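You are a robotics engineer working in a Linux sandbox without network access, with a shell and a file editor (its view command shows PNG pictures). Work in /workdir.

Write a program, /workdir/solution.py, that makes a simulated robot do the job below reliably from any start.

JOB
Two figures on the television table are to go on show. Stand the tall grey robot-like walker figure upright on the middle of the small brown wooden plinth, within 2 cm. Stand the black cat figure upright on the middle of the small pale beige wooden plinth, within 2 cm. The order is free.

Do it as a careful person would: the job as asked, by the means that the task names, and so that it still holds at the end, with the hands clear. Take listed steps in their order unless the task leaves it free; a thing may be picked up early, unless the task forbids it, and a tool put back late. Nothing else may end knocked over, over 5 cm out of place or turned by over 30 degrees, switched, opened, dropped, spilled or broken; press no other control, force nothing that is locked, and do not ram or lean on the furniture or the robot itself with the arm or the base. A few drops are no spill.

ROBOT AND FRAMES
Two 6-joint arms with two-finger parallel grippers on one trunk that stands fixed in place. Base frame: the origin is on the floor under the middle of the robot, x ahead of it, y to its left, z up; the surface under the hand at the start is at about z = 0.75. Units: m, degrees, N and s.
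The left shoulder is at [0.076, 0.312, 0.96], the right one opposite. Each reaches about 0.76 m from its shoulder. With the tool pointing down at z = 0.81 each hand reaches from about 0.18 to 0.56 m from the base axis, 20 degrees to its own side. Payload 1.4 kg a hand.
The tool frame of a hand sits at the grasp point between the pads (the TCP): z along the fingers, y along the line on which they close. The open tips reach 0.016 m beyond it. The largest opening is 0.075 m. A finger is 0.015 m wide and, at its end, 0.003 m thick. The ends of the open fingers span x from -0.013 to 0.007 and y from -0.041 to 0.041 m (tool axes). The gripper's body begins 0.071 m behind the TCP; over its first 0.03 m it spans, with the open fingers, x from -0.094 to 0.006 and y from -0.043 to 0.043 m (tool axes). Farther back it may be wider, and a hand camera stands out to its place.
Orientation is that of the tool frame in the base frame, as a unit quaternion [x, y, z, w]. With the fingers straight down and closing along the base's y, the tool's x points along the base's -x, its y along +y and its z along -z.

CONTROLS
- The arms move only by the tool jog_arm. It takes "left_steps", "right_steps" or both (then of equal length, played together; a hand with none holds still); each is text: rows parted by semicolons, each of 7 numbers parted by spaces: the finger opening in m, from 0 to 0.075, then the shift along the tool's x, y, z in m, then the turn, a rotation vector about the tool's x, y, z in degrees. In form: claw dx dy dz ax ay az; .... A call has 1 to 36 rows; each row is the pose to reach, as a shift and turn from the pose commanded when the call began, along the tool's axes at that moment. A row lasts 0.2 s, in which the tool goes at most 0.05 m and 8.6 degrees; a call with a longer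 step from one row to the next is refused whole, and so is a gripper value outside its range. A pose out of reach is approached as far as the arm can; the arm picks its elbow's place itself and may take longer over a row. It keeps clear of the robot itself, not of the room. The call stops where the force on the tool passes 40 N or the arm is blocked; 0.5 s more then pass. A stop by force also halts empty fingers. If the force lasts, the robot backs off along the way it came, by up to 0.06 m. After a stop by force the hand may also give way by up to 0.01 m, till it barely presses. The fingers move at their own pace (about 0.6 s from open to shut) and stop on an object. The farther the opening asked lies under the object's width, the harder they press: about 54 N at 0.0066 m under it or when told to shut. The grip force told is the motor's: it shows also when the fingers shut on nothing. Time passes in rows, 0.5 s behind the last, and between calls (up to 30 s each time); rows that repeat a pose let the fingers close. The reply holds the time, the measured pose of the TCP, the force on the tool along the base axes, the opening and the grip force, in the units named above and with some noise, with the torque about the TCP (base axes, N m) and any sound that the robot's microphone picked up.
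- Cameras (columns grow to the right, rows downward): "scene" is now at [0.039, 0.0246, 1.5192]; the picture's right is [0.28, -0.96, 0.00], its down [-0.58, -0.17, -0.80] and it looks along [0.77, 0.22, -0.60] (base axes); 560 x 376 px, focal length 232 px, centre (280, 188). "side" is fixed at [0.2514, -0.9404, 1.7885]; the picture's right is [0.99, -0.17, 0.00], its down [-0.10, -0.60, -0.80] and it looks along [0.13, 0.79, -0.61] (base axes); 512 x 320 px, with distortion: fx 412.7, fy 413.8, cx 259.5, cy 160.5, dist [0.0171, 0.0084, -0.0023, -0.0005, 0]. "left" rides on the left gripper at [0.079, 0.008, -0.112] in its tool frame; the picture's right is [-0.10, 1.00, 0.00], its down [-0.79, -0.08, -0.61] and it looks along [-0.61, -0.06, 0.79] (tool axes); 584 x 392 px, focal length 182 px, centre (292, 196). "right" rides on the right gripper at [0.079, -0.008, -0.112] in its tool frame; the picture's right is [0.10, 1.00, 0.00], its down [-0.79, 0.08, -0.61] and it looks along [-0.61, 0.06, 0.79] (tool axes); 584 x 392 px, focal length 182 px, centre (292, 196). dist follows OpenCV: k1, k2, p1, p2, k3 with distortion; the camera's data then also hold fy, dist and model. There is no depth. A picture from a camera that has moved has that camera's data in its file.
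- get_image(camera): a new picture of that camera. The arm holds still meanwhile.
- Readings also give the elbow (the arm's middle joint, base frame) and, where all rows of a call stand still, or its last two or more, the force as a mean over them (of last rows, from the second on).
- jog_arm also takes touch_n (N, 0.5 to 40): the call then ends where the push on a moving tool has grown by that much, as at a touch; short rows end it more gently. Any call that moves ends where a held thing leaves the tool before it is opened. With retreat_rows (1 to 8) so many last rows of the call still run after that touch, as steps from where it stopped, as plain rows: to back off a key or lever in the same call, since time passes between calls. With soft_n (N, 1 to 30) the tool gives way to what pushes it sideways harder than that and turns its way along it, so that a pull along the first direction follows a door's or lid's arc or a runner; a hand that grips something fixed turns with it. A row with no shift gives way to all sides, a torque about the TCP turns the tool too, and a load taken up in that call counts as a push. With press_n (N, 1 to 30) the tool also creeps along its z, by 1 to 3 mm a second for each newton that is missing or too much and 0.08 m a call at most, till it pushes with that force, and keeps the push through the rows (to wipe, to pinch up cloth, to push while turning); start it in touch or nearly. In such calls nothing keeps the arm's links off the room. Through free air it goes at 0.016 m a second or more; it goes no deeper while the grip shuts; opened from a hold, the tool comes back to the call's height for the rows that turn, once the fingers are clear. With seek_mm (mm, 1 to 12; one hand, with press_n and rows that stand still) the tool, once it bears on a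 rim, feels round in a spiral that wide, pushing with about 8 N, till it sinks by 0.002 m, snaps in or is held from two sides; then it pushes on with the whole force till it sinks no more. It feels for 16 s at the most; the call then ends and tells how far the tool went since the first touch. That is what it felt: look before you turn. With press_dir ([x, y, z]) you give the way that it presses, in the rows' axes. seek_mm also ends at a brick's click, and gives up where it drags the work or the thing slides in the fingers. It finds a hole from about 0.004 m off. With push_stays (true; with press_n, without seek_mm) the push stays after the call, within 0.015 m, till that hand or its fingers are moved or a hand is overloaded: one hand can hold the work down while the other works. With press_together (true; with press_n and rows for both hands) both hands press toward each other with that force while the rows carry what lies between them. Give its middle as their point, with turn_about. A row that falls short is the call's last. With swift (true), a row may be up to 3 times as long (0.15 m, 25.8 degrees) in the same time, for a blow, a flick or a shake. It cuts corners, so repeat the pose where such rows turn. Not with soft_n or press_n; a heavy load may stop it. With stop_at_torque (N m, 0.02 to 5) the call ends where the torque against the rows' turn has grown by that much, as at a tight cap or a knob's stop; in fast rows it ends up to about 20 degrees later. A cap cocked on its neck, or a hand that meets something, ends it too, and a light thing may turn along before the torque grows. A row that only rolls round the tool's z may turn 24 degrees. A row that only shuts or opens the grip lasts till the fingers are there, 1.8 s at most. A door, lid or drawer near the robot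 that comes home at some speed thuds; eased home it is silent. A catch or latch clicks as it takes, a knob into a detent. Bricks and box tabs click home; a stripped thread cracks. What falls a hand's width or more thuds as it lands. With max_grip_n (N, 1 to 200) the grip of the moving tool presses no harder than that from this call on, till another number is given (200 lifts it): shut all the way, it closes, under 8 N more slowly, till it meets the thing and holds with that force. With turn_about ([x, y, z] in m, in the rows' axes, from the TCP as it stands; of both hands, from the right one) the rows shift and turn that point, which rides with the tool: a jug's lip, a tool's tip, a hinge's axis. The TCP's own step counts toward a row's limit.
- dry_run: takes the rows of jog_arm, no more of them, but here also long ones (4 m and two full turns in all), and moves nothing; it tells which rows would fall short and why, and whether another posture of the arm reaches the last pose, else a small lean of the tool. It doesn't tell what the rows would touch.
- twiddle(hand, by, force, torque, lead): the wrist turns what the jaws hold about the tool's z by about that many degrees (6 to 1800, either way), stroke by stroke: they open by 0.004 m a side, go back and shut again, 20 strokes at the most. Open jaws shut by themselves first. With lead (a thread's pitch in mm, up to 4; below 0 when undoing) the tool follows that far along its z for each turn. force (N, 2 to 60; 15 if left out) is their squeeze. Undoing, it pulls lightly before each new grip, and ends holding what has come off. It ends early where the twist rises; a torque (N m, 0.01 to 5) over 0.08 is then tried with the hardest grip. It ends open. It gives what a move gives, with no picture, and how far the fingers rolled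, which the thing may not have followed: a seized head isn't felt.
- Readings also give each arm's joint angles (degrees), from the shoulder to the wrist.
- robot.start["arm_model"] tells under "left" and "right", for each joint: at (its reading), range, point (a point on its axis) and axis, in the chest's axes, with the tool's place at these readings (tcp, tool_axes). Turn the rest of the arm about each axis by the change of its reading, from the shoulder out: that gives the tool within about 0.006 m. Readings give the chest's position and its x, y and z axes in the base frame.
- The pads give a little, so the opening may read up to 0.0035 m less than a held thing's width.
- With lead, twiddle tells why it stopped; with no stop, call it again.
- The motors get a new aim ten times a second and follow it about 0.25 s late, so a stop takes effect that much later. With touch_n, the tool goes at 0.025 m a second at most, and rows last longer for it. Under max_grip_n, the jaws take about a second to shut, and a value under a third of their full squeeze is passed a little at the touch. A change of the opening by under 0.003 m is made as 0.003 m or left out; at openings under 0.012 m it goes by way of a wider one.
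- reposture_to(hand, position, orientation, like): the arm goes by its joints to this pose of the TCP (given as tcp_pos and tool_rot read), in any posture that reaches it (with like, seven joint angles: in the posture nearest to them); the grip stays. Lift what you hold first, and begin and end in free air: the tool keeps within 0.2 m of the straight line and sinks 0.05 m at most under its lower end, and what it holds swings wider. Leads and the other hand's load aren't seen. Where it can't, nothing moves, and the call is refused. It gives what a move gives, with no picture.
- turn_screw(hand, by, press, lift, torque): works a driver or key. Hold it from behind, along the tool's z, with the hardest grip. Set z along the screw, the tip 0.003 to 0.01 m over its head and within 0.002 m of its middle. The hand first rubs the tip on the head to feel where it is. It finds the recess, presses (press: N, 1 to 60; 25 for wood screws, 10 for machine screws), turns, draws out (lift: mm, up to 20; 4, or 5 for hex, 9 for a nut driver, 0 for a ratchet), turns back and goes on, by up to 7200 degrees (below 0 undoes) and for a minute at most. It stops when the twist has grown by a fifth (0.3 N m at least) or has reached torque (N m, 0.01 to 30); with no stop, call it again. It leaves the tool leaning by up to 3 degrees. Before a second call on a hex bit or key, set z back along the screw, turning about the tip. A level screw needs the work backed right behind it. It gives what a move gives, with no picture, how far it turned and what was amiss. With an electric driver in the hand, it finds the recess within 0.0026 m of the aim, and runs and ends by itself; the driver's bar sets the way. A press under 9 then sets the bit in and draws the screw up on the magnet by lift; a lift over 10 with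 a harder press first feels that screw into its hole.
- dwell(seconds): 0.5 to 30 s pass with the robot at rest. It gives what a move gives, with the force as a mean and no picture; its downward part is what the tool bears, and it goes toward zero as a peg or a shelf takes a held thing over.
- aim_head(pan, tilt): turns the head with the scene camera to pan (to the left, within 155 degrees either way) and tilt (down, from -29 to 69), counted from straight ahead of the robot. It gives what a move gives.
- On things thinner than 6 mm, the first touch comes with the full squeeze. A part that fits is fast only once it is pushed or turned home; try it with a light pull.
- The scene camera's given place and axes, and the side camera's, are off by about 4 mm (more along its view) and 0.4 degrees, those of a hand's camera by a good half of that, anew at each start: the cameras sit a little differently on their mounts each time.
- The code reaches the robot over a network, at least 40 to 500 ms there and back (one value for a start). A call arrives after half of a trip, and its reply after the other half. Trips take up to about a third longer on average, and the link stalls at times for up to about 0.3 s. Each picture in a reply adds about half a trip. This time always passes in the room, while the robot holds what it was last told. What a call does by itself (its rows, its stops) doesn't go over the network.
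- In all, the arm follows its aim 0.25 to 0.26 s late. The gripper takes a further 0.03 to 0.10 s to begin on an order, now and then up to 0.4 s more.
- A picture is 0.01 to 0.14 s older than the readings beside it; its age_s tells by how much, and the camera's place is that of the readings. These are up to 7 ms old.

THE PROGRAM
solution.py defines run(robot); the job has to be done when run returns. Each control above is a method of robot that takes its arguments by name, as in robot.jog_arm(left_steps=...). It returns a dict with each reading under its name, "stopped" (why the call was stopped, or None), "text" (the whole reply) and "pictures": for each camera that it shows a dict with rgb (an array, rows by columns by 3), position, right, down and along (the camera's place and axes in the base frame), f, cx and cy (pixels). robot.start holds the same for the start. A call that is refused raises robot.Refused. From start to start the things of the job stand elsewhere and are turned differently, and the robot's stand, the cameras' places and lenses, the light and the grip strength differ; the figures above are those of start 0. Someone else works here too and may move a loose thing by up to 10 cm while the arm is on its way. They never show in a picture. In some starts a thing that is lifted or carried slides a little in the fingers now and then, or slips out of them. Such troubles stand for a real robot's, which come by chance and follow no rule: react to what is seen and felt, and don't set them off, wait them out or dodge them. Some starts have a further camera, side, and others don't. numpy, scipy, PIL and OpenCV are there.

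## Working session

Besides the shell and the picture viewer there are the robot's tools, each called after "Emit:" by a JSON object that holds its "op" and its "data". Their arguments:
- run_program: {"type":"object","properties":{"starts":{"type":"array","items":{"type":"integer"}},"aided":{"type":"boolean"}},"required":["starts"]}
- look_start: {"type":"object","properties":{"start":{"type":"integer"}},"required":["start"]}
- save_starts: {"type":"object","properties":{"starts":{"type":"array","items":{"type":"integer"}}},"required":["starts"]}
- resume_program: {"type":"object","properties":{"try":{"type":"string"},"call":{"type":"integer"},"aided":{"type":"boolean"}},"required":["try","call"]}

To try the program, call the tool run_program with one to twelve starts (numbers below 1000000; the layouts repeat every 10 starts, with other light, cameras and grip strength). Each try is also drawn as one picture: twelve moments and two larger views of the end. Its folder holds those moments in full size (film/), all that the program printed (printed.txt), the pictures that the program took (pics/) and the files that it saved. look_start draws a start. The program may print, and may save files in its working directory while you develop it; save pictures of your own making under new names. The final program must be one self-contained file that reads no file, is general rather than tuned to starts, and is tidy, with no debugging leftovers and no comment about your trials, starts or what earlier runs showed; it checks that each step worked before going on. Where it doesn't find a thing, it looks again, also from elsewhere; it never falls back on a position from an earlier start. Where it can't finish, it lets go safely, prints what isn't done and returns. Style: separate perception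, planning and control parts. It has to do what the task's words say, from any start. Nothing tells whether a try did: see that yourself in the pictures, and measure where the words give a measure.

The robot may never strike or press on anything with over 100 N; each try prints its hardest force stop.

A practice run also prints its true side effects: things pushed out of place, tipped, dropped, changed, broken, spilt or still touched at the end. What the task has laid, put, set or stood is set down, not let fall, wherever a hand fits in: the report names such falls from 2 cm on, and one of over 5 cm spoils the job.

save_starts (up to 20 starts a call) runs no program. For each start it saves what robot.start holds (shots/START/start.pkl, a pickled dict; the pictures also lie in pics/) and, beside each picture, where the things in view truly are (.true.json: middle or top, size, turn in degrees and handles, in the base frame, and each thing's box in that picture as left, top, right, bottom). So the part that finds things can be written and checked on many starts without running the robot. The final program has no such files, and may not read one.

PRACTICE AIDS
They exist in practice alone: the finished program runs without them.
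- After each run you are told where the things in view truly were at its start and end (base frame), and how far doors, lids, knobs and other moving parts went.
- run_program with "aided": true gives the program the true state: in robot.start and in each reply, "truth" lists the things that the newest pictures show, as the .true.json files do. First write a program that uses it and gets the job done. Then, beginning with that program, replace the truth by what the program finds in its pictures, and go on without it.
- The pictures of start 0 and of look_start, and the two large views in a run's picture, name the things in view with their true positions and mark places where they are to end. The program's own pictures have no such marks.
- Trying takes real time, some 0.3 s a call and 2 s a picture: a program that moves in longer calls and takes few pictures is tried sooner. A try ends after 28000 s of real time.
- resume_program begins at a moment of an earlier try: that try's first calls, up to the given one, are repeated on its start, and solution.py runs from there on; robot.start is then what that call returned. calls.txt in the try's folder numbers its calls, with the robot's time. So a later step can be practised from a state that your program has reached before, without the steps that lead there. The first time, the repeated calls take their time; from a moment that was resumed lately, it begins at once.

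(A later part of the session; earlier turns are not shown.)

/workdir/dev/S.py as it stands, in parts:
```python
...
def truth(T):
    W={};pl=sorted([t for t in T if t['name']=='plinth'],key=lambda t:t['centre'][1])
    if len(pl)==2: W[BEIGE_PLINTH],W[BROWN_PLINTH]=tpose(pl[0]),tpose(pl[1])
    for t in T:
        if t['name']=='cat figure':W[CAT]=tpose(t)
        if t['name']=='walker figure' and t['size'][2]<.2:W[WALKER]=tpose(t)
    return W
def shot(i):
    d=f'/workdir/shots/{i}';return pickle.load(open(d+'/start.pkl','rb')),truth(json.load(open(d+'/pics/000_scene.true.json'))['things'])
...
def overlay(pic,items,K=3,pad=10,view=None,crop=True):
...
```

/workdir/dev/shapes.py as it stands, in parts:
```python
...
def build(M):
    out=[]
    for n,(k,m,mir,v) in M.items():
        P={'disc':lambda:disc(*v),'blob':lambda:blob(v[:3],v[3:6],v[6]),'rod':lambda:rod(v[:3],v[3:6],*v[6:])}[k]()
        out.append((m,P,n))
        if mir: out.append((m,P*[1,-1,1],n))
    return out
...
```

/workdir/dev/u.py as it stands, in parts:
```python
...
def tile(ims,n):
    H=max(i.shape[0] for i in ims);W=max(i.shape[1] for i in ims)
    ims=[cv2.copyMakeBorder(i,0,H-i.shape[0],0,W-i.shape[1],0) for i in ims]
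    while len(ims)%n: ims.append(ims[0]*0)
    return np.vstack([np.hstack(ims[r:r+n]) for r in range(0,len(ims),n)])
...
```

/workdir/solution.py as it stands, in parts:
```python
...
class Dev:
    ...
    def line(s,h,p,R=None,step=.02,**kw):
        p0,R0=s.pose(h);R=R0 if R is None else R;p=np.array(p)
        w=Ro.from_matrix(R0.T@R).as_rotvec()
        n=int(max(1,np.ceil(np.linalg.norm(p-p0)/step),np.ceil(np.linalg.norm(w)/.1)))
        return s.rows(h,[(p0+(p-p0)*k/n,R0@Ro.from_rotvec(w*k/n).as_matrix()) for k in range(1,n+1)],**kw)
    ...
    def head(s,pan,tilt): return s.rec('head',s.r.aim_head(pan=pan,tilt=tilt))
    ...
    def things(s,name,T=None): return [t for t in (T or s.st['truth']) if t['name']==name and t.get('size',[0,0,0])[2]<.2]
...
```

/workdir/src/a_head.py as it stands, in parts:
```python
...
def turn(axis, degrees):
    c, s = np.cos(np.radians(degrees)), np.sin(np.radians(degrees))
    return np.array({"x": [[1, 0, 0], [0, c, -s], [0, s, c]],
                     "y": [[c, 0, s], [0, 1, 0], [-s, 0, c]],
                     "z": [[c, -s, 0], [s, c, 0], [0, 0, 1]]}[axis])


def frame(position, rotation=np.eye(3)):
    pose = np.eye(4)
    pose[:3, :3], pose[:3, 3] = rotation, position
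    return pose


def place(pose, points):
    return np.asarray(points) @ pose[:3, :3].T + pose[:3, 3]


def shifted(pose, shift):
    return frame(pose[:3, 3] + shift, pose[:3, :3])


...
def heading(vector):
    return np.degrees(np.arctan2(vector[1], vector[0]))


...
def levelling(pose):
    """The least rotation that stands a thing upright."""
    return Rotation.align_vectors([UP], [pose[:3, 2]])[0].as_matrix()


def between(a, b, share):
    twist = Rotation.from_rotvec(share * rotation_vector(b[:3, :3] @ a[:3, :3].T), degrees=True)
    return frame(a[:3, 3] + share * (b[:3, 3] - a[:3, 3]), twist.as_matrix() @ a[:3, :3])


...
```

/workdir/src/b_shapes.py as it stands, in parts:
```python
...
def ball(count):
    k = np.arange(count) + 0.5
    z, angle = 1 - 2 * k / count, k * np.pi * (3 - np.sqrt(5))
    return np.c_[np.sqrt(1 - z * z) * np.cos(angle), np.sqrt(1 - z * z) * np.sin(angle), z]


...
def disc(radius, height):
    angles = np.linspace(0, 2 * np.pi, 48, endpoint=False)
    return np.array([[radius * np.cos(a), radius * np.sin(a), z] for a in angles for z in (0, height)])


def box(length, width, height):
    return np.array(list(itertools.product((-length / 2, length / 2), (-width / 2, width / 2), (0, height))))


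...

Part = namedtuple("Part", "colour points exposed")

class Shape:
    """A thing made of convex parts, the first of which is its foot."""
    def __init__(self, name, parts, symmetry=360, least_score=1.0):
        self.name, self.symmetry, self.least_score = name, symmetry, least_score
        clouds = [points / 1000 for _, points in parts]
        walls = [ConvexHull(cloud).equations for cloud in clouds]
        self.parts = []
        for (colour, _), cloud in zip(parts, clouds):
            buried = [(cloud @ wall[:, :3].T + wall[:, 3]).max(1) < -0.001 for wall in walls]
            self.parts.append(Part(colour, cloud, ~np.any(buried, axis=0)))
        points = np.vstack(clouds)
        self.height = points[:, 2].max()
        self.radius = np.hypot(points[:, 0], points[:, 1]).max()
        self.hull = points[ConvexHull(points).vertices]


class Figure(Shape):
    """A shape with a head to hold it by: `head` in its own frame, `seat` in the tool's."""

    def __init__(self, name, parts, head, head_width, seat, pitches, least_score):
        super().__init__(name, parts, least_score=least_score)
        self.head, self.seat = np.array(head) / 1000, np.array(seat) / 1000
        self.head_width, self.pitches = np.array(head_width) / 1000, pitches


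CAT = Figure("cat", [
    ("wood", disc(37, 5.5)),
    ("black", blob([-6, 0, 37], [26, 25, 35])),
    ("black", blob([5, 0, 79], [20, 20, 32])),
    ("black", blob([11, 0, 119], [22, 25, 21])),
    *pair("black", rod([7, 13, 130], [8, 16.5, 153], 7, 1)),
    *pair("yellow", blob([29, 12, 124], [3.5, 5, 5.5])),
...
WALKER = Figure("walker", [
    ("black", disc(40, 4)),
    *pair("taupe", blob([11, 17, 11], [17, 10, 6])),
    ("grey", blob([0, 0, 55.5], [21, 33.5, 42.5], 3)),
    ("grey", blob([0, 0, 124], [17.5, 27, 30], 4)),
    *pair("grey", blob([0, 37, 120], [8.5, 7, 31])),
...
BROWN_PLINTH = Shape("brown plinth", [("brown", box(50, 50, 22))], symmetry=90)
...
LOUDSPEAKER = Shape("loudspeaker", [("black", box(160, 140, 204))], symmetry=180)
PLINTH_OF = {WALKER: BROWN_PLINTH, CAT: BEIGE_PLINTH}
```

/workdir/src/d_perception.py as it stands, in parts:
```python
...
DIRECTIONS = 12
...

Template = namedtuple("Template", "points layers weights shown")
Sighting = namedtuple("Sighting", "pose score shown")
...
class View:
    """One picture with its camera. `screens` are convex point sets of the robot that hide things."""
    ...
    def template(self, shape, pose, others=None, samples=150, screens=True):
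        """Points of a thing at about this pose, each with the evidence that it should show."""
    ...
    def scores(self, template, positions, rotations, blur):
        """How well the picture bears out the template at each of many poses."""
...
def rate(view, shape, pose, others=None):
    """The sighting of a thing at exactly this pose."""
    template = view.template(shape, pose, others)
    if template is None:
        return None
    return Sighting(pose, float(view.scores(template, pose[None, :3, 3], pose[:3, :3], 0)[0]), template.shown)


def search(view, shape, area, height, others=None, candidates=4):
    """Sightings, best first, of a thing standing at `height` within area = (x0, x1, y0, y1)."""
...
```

```bash
cd /workdir
python3 - <<'E'
s=open('/workdir/src/b_shapes.py').read()
s=s.replace('''        self.hull = points[ConvexHull(points).vertices]

''','''        self.hull = points[ConvexHull(points).vertices]

    def distance(self, points):
        """Signed distance of points, given in its own frame, from the box that holds it."""
        low, high = self.hull.min(0), self.hull.max(0)
        return outside(np.maximum(low - points, points - high))

''')
s=s.replace('''        self.head_width, self.pitches = np.array(head_width) / 1000, pitches
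''','''        self.head_width, self.pitches = np.array(head_width) / 1000, pitches
        self.spheres = np.array([[0, 0, z, self.radius] for z in np.linspace(0.05, self.head[2] - 0.04, 3)]
                                + [[x, y, 0.01, 0.01] for x, y, _ in disc(0.032, 0)[::12]] + [[0, 0, 0.01, 0.01]])

    def distance(self, points):
        """Signed distance of points, given in its own frame, from the cylinder that holds it."""
        x, y, z = points.T
        return outside(np.c_[np.hypot(x, y) - self.radius, np.maximum(-z, z - self.height)])
''')
s=s.replace('''Part = namedtuple''','''def outside(excess):
    return np.linalg.norm(np.maximum(excess, 0), axis=1) + np.minimum(excess.max(1), 0)


Part = namedtuple''')
s=s.replace('''PLINTH_OF =''','''CARD = Shape("tent card", [("grey", box(36, 55, 47) * np.tile([[1, 1, 1], [0.05, 1, 1]], (4, 1)))], symmetry=180)
PLINTH_OF =''')
open('/workdir/src/b_shapes.py','w').write(s)

s=open('/workdir/src/d_perception.py').read()
s=s.replace('''Template = namedtuple("Template", "points layers weights shown")''','''Template = namedtuple("Template", "points layers weights shown")''')
s=s.replace('''    return Sighting(pose, float(view.scores(template, pose[None, :3, 3], pose[:3, :3], 0)[0]), template.shown)
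''','''    filling = template._replace(weights=np.maximum(template.weights, 0) * (template.layers >= DIRECTIONS))
    score, colour = (view.scores(t, pose[None, :3, 3], pose[:3, :3], 0)[0] for t in (template, filling))
    return Sighting(pose, float(score * min(1, 0.3 + 1.5 * colour)), template.shown)
''')
open('/workdir/src/d_perception.py','w').write(s)
E
cat > src/c_robot.py <<'E'
# ======================================================================================
# Shape and kinematics of the arms
# ======================================================================================

UPPER_ARM, FOREARM, WRIST = np.array([0, 0, 0.264]), np.array([0.245, 0, 0.06]), np.array([0.074, 0, 0])
WRIST_TO_TCP = np.array([0.044, 0, 0.1663])
LOWEST, HIGHEST = np.array([-146, -86, 20, -87, 4, -116]), np.array([171, 116, 172, 87, 176, 116])
OPEN = 0.075

# Spheres (x, y, z, radius) in the tool frame: open fingers, body, camera boom and camera.
HAND_SPHERES = np.array(
    [[x, side * y, z, radius] for side in (1, -1) for x, y, z, radius in
     [(-0.002, 0.04, 0.008, 0.009), (-0.008, 0.044, -0.016, 0.015), (-0.012, 0.05, -0.048, 0.022),
      (-0.05, 0.05, -0.052, 0.026), (-0.02, 0.03, -0.08, 0.028), (-0.068, 0.03, -0.08, 0.028)]]
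    + [[-0.044, 0, -0.12, 0.034], [-0.044, 0, -0.166, 0.038], [-0.11, 0, -0.166, 0.04],
       [0.005, 0, -0.13, 0.014], [0.03, 0, -0.128, 0.014], [0.055, 0, -0.126, 0.014], [0.0875, 0, -0.123, 0.024]])


def shoulder(hand):
    return np.array([0.06, 0.3 * SIDE[hand], 0.96])


def tool_rotation(azimuth, pitch):
    """Fingers pointing along `azimuth` and down by `pitch`, closing horizontally."""
    return turn("z", azimuth) @ turn("y", 90 + pitch)


def linkage(hand, joints):
    """The tool's pose, and the places of the shoulder, the elbow and the two wrist joints."""
    swing = turn("z", -SIDE[hand] * joints[0])
    points, pitch = [shoulder(hand) + 0.02 * swing[:, 0]], 0
    for link, bend in ((UPPER_ARM, joints[1]), (FOREARM, joints[2] - 90), (WRIST, joints[3])):
        pitch += bend
        points.append(points[-1] + swing @ turn("y", pitch) @ link)
    rotation = (swing @ turn("y", pitch) @ turn("z", SIDE[hand] * (joints[4] - 90))
                @ turn("x", -SIDE[hand] * joints[5]) @ turn("y", 90))
    return frame(points[-1] + rotation @ WRIST_TO_TCP, rotation), np.array(points)


def forward(hand, joints):
    return linkage(hand, joints)[0]


def inverse(hand, pose):
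    """Elbow-up joint angles that give this tool pose, or None if it is out of reach."""
    wrist = place(pose, -WRIST_TO_TCP) - shoulder(hand)
    swing = heading(wrist)
    rotation, wrist = turn("z", -swing) @ pose[:3, :3], turn("z", -swing) @ wrist
    pitch = np.degrees(np.arctan2(-rotation[2, 2], rotation[0, 2]))
    yaw = np.degrees(np.arcsin(np.clip(rotation[1, 2], -1, 1)))
    rolled = (turn("y", pitch) @ turn("z", yaw)).T @ rotation @ turn("y", -90)
    out, _, up = wrist - [0.02, 0, 0] - turn("y", pitch) @ WRIST
    span, upper, fore = np.hypot(out, up), np.linalg.norm(UPPER_ARM), np.linalg.norm(FOREARM)
    if not 0.1 < span < upper + fore:
        return None
    rise = np.arctan2(up, out) + np.arccos((upper ** 2 + span ** 2 - fore ** 2) / (2 * upper * span))
    slope = np.arctan2(FOREARM[2], FOREARM[0]) - np.arctan2(up - upper * np.sin(rise), out - upper * np.cos(rise))
    rise, slope, side = np.degrees(rise), np.degrees(slope), SIDE[hand]
    joints = np.array([-side * swing, 90 - rise, slope + rise, pitch - slope, 90 + side * yaw,
                       -side * heading(rolled[1:, 1])])
    return joints if ((joints > LOWEST) & (joints < HIGHEST)).all() else None


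def moved_spheres(pose, spheres):
    return np.c_[place(pose, spheres[:, :3]), spheres[:, 3]]


def arm_spheres(hand, joints):
    """Spheres that cover the arm from the elbow on, in the base frame."""
    pose, points = linkage(hand, joints)
    links = np.vstack([np.linspace(points[1], points[2], 7), points[2:].mean(0)])
    return np.vstack([moved_spheres(pose, HAND_SPHERES), np.c_[links, np.full(len(links), 0.04)]])


def arm_screens(hand, joints):
    """Convex point sets that cover the arm as a camera sees it from outside."""
    points = linkage(hand, joints)[1]
    upper_arm = np.vstack([points[0] + 0.04 * ball(20), points[1] + 0.055 * ball(20)])
    return [sphere[:3] + (sphere[3] + 0.004) * ball(30) for sphere in arm_spheres(hand, joints)] + [upper_arm]


def finger_screens(pose, gap):
    """Convex point sets that cover the gripper as its own camera sees it."""
    finger = np.array([[0.008, -0.001, 0.018], [-0.008, -0.001, 0.018], [0.008, 0.005, 0.018],
                       [0.012, -0.001, -0.05], [0.012, 0.034, -0.06], [-0.07, -0.001, -0.06]]) + [0, gap / 2, 0]
    body = np.array(list(itertools.product((-0.094, 0.008), (-0.07, 0.07), (-0.1, -0.05))))
    return [place(pose, points) for points in (finger, finger * [1, -1, 1], body)]


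E
cat > src/e_planning.py <<'E'
# ======================================================================================
# Planning: which figure first, with which hand, and by which way
# ======================================================================================

CARRY_HEIGHT = 0.044      # of a carried figure's foot over the table
STANDOFF = 0.11           # from where the hand starts towards a figure
ROOMY, TIGHT = 0.04, 0.006  # clearances that cost nothing, and that rule a way out

Grip = namedtuple("Grip", "cost figure hand pose")
Carry = namedtuple("Carry", "cost stops")


def park_joints(hand):
    return inverse(hand, frame([0.27, 0.44 * SIDE[hand], 1.22], tool_rotation(34 * SIDE[hand], 35)))


def backed_off(pose, back, up=0.0):
    """The tool's pose drawn back level, and raised."""
    return shifted(pose, up * UP - back * turn("z", heading(pose[:3, 2]))[:, 0])


def gripping_pose(figure, pose, rotation):
    return frame(place(pose, figure.head) - rotation @ figure.seat, rotation)


def clearance(spheres, things):
    gaps = [(shape.distance(place(np.linalg.inv(pose), spheres[:, :3])) - spheres[:, 3]).min()
            for shape, pose in things.items()]
    return min(gaps, default=np.inf)


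def without(things, *shapes):
    return {shape: pose for shape, pose in things.items() if shape not in shapes}


def tightness(gap):
    return np.inf if gap < TIGHT else 10 * max(0, 1 - gap / ROOMY) ** 2


def posture_cost(hand, joints, things):
    """Grows as the arm gets near a thing or the table, or is nearly stretched."""
    if joints is None:
        return np.inf
    spheres = arm_spheres(hand, joints)
    gap = min(clearance(spheres, things), (spheres[:, 2] - spheres[:, 3]).min() - TABLE_Z - 0.015)
    return tightness(gap) + 3 * max(0, 1 - (joints[2] - LOWEST[2]) / 40) ** 2


def way_cost(hand, poses, things):
    worst = 0
    for pose in poses:
        worst = max(worst, posture_cost(hand, inverse(hand, pose), things))
        if worst == np.inf:
            break
    return worst


def swing_cost(hand, start, end, things):
    return max(posture_cost(hand, joints, things) for joints in np.linspace(start, end, 9))


def hidden(eye, point, spheres):
    """Whether any of the spheres lies on the line from the eye to the point."""
    sight = point - eye
    along = np.clip((spheres[:, :3] - eye) @ sight / (sight @ sight), 0, 1)
    return (np.linalg.norm(eye + along[:, None] * sight - spheres[:, :3], axis=1) < spheres[:, 3] + 0.01).any()


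def plan_entry(hand, standoff, things):
    """The cost of the best way between the parked arm and a pose, and the waypoint that it passes."""
    best = np.inf, None
    for back, up in ((0.03, 0.07), (0.05, 0.12), (0, 0.12), (0.09, 0.16), (0.06, 0.03)):
        entry = backed_off(standoff, back, up)
        cost = way_cost(hand, line(standoff, entry, 0.03), things)
        if cost < best[0]:
            cost = max(cost, swing_cost(hand, park_joints(hand), inverse(hand, entry), things))
            best = min(best, (cost, entry), key=lambda item: item[0])
        if best[0] < 0.1:
            break
    return best


def lifted(hand, pose):
    """Where a figure is after the lift, which also draws it in a little."""
    inward = turn("z", heading(shoulder(hand) - pose[:3, 3]))[:, 0]
    return frame([*(pose[:2, 3] + 0.015 * inward[:2]), max(TABLE_Z + CARRY_HEIGHT, pose[2, 3] + 0.015)],
                 levelling(pose) @ pose[:3, :3])


def plan_grips(figure, things):
    """The ways to take a standing figure by its head, best first."""
    pose, rest, grips = things[figure], without(things, figure), []
    for hand, offset, pitch in itertools.product(SIDE, (0, 12, -12, 24, -24, 38, -38), figure.pitches):
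        rotation = tool_rotation(heading(pose[:3, 3] - shoulder(hand)) + offset, pitch)
        grip = gripping_pose(figure, pose, rotation)
        way = [lifted(hand, pose) @ np.linalg.inv(pose) @ grip, grip] + line(grip, backed_off(grip, STANDOFF), 0.04)
        cost = way_cost(hand, way, rest) + abs(offset) / 40 + 0.15 * figure.pitches.index(pitch)
        if cost < np.inf:
            grips.append(Grip(cost, figure, hand, grip))
    return sorted(grips, key=lambda grip: grip.cost)


def leg_cost(figure, hand, hold, start, end, things):
    """Cost of carrying a figure straight between two poses; `hold` is its pose in the tool's frame."""
    poses, tool = line(start, end, 0.025), np.linalg.inv(hold)
    gap = clearance(np.vstack([moved_spheres(pose, figure.spheres) for pose in poses]), things)
    gap = max(gap, TIGHT) if gap > clearance(moved_spheres(start, figure.spheres), things) - 0.001 else gap
    cost = tightness(gap)
    return cost if cost == np.inf else max(cost, way_cost(hand, [pose @ tool for pose in poses], things))


def plan_carry(figure, hand, hold, start, things, eye):
    """The best poses for a lifted figure to pass, the last one over its plinth, or None."""
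    plinth = things[PLINTH_OF[figure]][:3, 3]
    rest, tool = without(things, figure, PLINTH_OF[figure]), np.linalg.inv(hold)
    radial = heading(plinth - shoulder(hand)) - heading((start @ tool)[:3, 2])
    ends = []
    for offset in (0, 15, -15, 30, -30, 45, -45):
        end = frame([*plinth[:2], TABLE_Z + CARRY_HEIGHT], turn("z", radial + offset) @ start[:3, :3])
        down = shifted(end, (PLINTH_HEIGHT - CARRY_HEIGHT) * UP) @ tool
        cost = way_cost(hand, [end @ tool, down] + line(down, backed_off(down, 0.08, 0.04), 0.03), rest)
        if cost < np.inf:
            spheres = arm_spheres(hand, inverse(hand, down))
            cost += sum(hidden(eye, plinth + [0, y, z], spheres) for y in (-0.03, 0.03) for z in (0.02, 0.08))
            ends.append((cost + abs(offset) / 60, end))
    best = Carry(np.inf, None)
    for end_cost, end in sorted(ends, key=lambda item: item[0])[:3]:
        across = turn("z", heading(end[:3, 3] - start[:3, 3]))[:, 1]
        for aside, share in [(0, 0.5)] + list(itertools.product((0.04, -0.04, 0.08, -0.08, 0.13, -0.13),
                                                                (0.5, 0.2, 0.8))):
            cost = end_cost + 8 * abs(aside)
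            if cost < best.cost:
                via = shifted(between(start, end, share), aside * across)
                cost += max(leg_cost(figure, hand, hold, *leg, rest) for leg in ((start, via), (via, end)))
                best = min(best, Carry(cost, [via, end]), key=lambda carry: carry.cost)
    return best if best.stops else None


def plan_move(figure, things, eye):
    """The best grip for taking a figure to its plinth, with the cost of the whole move, or None."""
    best, tried = None, dict.fromkeys(SIDE, 0)
    for grip in plan_grips(figure, things):
        if tried[grip.hand] == 4 or (best and grip.cost > best.cost):
            continue
        cost = grip.cost + plan_entry(grip.hand, backed_off(grip.pose, STANDOFF), things)[0]
        if cost == np.inf:
            continue
        tried[grip.hand] += 1
        hold = np.linalg.inv(grip.pose) @ things[figure]
        carry = plan_carry(figure, grip.hand, hold, lifted(grip.hand, things[figure]), things, eye)
        if carry and (not best or cost + carry.cost < best.cost):
            best = grip._replace(cost=cost + carry.cost)
    return best


def on_plinth(figure, things):
    """The pose in which a figure is to end."""
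    return shifted(things[PLINTH_OF[figure]], PLINTH_HEIGHT * UP)


def plan_next(figures, things, eye):
    """The grip to begin with, such that the figure still to come can be moved as well."""
    options = []
    for figure in figures:
        first = plan_move(figure, things, eye)
        if first:
            later = [plan_move(other, {**things, figure: on_plinth(figure, things)}, eye)
                     for other in figures if other is not figure]
            options.append((first.cost + sum(move.cost if move else 100 for move in later), first))
    return min(options, key=lambda option: option[0])[1] if options else None


E
cat > dev/ev2.py <<'E'
from S import *
np.set_printoptions(precision=3,suppress=True)
rng=np.random.default_rng(0)
for h in SIDE:
    for k in range(200):
        q=rng.uniform([-60,-40,30,-60,30,-80],[60,60,140,60,150,80]);r=inverse(h,forward(h,q))
        if r is None or abs(r-q).max()>1e-6: print('ik',q,r)
for i in range(10):
    s,W=shot(i);v=View(s['pictures']['scene']);dy=W[BROWN_PLINTH][1,3]-.2
    for sh,ar in((LOUDSPEAKER,(.55,.95,-.45,.45)),(CARD,(.3,.8,-.4,.55))):
        f=search(v,sh,ar,TABLE_Z,W);print('  ',sh.name,[(round(x.score,2),(x.pose[:2,3]-[0,dy]).round(3).tolist(),round(heading(x.pose[:3,0]))) for x in f[:4]])
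    W[LOUDSPEAKER]=frame([.775,-.125+dy,TABLE_Z],turn('z',6));W[CARD]=frame([.525,.33+dy,TABLE_Z],turn('z',55))
    t0=time.time();todo=[CAT,WALKER]
    while todo:
        g=plan_next(todo,W,v.eye)
        if not g: print('none');break
        f=g.figure;c=plan_carry(f,g.hand,np.linalg.inv(g.pose)@W[f],lifted(g.hand,W[f]),W,v.eye)
        print(i,f.name,g.hand,'cost %.2f grip %.2f carry %.2f'%(g.cost,[x.cost for x in plan_grips(f,W) if np.allclose(x.pose,g.pose)][0],c.cost),'az',round(heading(g.pose[:3,2])-heading(W[f][:3,3]-shoulder(g.hand))),'pitch',round(np.degrees(np.arcsin(-g.pose[2,2]))),inverse(g.hand,g.pose).round(),'via',c.stops[0][:2,3],'%.1fs'%(time.time()-t0))
        W[f]=on_plinth(f,W);todo.remove(f)
E
python3 dev/ev2.py 2>&1 | cut -c1-220
```

```text
ik [ 16.435 -13.021  34.507 -58.017 127.592  66.041] None
ik [-11.454 -20.149  39.983   9.64   65.844  27.519] None
ik [ 46.574 -17.413  43.701 -25.4   100.335   8.654] None
ik [  8.482 -30.615  73.052 -51.151  87.14  -11.434] None
ik [-48.627 -39.51   65.521  58.889  61.763  52.911] None
ik [ 54.016 -36.947  37.272 -56.662 109.913 -44.763] None
ik [ 11.917 -37.171  67.379 -59.973  87.905  17.28 ] None
ik [-54.061 -13.36   37.283 -55.013  96.328 -50.586] None
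ik [ 55.127 -23.653  39.72  -23.389 107.124 -36.863] None
ik [-50.976 -37.453  53.683 -43.658 125.332 -55.739] None
ik [  7.934 -37.281  56.409  56.963  39.724 -57.328] None
ik [-53.745 -17.73   39.165 -41.924  44.99  -20.272] None
ik [-31.419 -39.559  33.62   58.806  59.417 -73.468] None
ik [  6.093 -37.226  52.798  -6.252  92.857 -59.951] None
ik [ 43.348 -38.786  51.356  57.017  99.047 -58.925] None
ik [-42.934 -20.647  31.671  22.593 148.763 -65.344] [137.066  -5.159  39.549 -68.008  31.237 114.656]
ik [ 34.493 -32.975  65.123 -14.498 137.932  23.414] None
ik [ -1.301 -28.646  33.689 -18.216 130.396  -4.774] None
ik [-17.727 -21.57   34.974 -20.578  37.539 -51.855] None
ik [ -7.969 -36.905  53.941  25.786  43.263  78.679] None
ik [ -6.385 -39.134  36.64   21.837 113.09   12.033] None
ik [-12.796 -28.148  38.921  -3.625  46.313 -37.26 ] None
   loudspeaker [(1.67, [0.768, -0.119], 5), (1.67, [0.775, -0.109], 97), (1.66, [0.768, -0.12], 5), (1.6, [0.768, -0.12], 5)]
   tent card [(2.88, [0.526, 0.325], 54), (1.75, [0.321, -0.478], 92), (1.46, [0.313, -0.428], 9), (1.31, [0.526, 0.336], 143)]
0 cat left cost 2.09 grip 0.09 carry 2.00 az 0 pitch 25 [21. 18. 86. 10. 90. -0.] via [0.502 0.094] 1.2s
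0 walker left cost 0.70 grip 0.45 carry 0.25 az -12 pitch 6 [10. 35. 65. -4. 74. -2.] via [0.548 0.224] 1.4s
   loudspeaker [(2.36, [0.767, -0.125], 1), (2.35, [0.768, -0.125], 1), (2.07, [0.778, -0.128], 85), (2.07, [0.776, -0.127], 84)]
   tent card [(2.76, [0.528, 0.326], 55), (1.99, [0.445, 0.612], 57), (1.45, [0.755, 0.615], 50), (1.39, [0.763, 0.615], 97)]
1 cat right cost 2.00 grip 0.00 carry 2.00 az 0 pitch 25 [20. 17. 88. 10. 90.  0.] via [ 0.472 -0.119] 0.5s
1 walker left cost 2.42 grip 1.64 carry 0.79 az 0 pitch -6 [ 29.  54.  43. -13.  90.  -0.] via [0.548 0.026] 0.6s
   loudspeaker [(2.29, [0.791, -0.121], 5), (2.28, [0.791, -0.121], 5), (1.96, [0.802, -0.123], 89), (1.96, [0.803, -0.124], 89)]
   tent card [(2.84, [0.534, 0.342], 54), (1.38, [0.308, -0.406], -2), (1.31, [0.538, 0.343], 177), (0.29, [0.476, 0.009], 151)]
2 cat left cost 1.81 grip 0.06 carry 1.75 az 0 pitch 25 [30. 27. 75. 14. 90. -0.] via [0.516 0.01 ] 1.3s
2 walker left cost 1.50 grip 1.21 carry 0.29 az -12 pitch 6 [19. 45. 48.  3. 75. -2.] via [0.548 0.125] 1.5s
   loudspeaker [(2.32, [0.768, -0.117], 3), (2.31, [0.768, -0.117], 3), (1.83, [0.773, -0.106], 99), (1.72, [0.778, -0.118], 87)]
   tent card [(2.86, [0.525, 0.332], 53), (2.34, [0.526, 0.332], 68), (1.96, [0.525, 0.33], 73), (1.51, [0.308, -0.408], -4)]
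3 cat right cost 1.75 grip 0.00 carry 1.75 az 0 pitch 25 [35. 22. 82. 11. 91.  0.] via [0.471 0.04 ] 0.7s
3 walker left cost 0.77 grip 0.51 carry 0.25 az 0 pitch 6 [18. 38. 60. -2. 90. -0.] via [0.548 0.175] 0.8s
   loudspeaker [(2.11, [0.774, -0.12], 3), (2.1, [0.775, -0.12], 3), (1.71, [0.782, -0.122], 85), (1.71, [0.783, -0.122], 85)]
   tent card [(2.77, [0.533, 0.329], 55), (1.34, [0.534, 0.337], 137), (1.32, [0.534, 0.338], 136), (0.88, [0.321, -0.41], 152)]
4 walker left cost 1.07 grip 0.32 carry 0.75 az 0 pitch 0 [ 22.  41.  61. -12.  90.   0.] via [0.548 0.125] 0.7s
4 cat right cost 2.00 grip 0.00 carry 2.00 az 0 pitch 25 [ 27.   5. 103.   7.  91.   0.] via [ 0.455 -0.039] 1.0s
   loudspeaker [(2.17, [0.765, -0.117], 3), (2.17, [0.764, -0.117], 3), (1.81, [0.773, -0.117], 88), (1.77, [0.773, -0.117], 89)]
   tent card [(2.93, [0.523, 0.336], 53), (1.44, [0.304, -0.401], 4), (1.4, [0.526, 0.338], -178), (1.13, [0.394, -0.387], 94)]
5 cat left cost 1.75 grip 0.00 carry 1.75 az 0 pitch 25 [29. 23. 80. 12. 89. -1.] via [0.502 0.011] 1.0s
5 walker left cost 1.42 grip 0.67 carry 0.75 az -12 pitch 0 [ 18.  42.  59. -11.  74.   0.] via [0.548 0.125] 1.2s
   loudspeaker [(2.42, [0.761, -0.12], 3), (2.37, [0.762, -0.119], 4), (1.98, [0.776, -0.122], 88), (1.89, [0.774, -0.121], 88)]
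   tent card [(3.0, [0.736, 0.011], -4), (2.95, [0.515, 0.335], 56), (2.59, [0.777, 0.013], -38), (1.65, [0.308, -0.408], 90)]
6 walker left cost 3.57 grip 2.74 carry 0.83 az -24 pitch -6 [ 18.  54.  43. -14.  59.   4.] via [0.554 0.107] 0.6s
6 cat right cost 1.45 grip 0.45 carry 1.00 az 0 pitch 32 [25. 24. 74. 25. 91.  1.] via [ 0.497 -0.031] 0.9s
   loudspeaker [(2.32, [0.756, -0.11], 1), (2.32, [0.756, -0.111], 1), (1.84, [0.758, -0.101], 98), (1.61, [0.774, -0.13], 102)]
   tent card [(2.63, [0.517, 0.338], 57), (1.98, [0.432, 0.623], 58), (1.73, [0.384, 0.426], 92), (1.51, [0.712, 0.605], 86)]
7 cat right cost 1.26 grip 0.01 carry 1.25 az 0 pitch 25 [23.  9. 98.  8. 89. -1.] via [ 0.471 -0.11 ] 0.6s
7 walker left cost 2.42 grip 1.64 carry 0.79 az 0 pitch -6 [ 29.  54.  43. -13.  90.  -0.] via [0.548 0.026] 0.7s
   loudspeaker [(2.3, [0.76, -0.114], 2), (2.29, [0.759, -0.114], 2), (2.04, [0.767, -0.117], 85), (2.01, [0.767, -0.118], 86)]
   tent card [(2.83, [0.519, 0.34], 54), (2.19, [0.521, 0.338], 64), (1.38, [0.715, 0.637], 66), (1.3, [0.523, 0.348], 131)]
8 cat right cost 2.05 grip 0.05 carry 2.00 az 0 pitch 25 [22. 18. 87. 10. 91.  0.] via [ 0.482 -0.112] 0.6s
8 walker left cost 2.42 grip 1.64 carry 0.79 az 0 pitch -6 [ 29.  54.  43. -13.  90.  -0.] via [0.548 0.026] 0.7s
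   loudspeaker [(2.15, [0.77, -0.12], 3), (2.14, [0.77, -0.12], 3), (1.67, [0.781, -0.121], 88), (1.62, [0.782, -0.121], 89)]
   tent card [(2.79, [0.529, 0.331], 54), (1.33, [0.529, 0.331], -179), (1.05, [0.302, -0.399], 123)]
9 walker left cost 0.82 grip 0.32 carry 0.50 az 0 pitch 0 [ 22.  41.  61. -12.  90.   0.] via [0.548 0.125] 0.5s
9 cat right cost 1.75 grip 0.00 carry 1.75 az 0 pitch 25 [20. 26. 76. 13. 89. -1.] via [ 0.511 -0.04 ] 0.6s
```

```bash
cd /workdir; ls; ls src dev runs; wc -l src/*.py dev/*.py
```

```text
dev
pics
runs
shots
solution.py
src
start0
v
dev:
S.py
cat.pkl
ev1.py
ev2.py
ex1.py
ex2.py
ex3.py
ex4.py
fit0.py
fit1.py
k0.py
kin.py
lib.py
shapes.py
t.py
u.py
walker.pkl

runs:
002_start6
003_start4
004_start3
004_start6
008_start4
009_start4
010_start4

src:
a_head.py
b_shapes.py
c_robot.py
d_perception.py
e_planning.py
   81 src/a_head.py
  112 src/b_shapes.py
   89 src/c_robot.py
  239 src/d_perception.py
  172 src/e_planning.py
   31 dev/S.py
   21 dev/ev1.py
   19 dev/ev2.py
   26 dev/ex1.py
   23 dev/ex2.py
   42 dev/ex3.py
   29 dev/ex4.py
   56 dev/fit0.py
   45 dev/fit1.py
   16 dev/k0.py
   38 dev/kin.py
   77 dev/lib.py
   68 dev/shapes.py
   27 dev/t.py
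   27 dev/u.py
 1238 total
```

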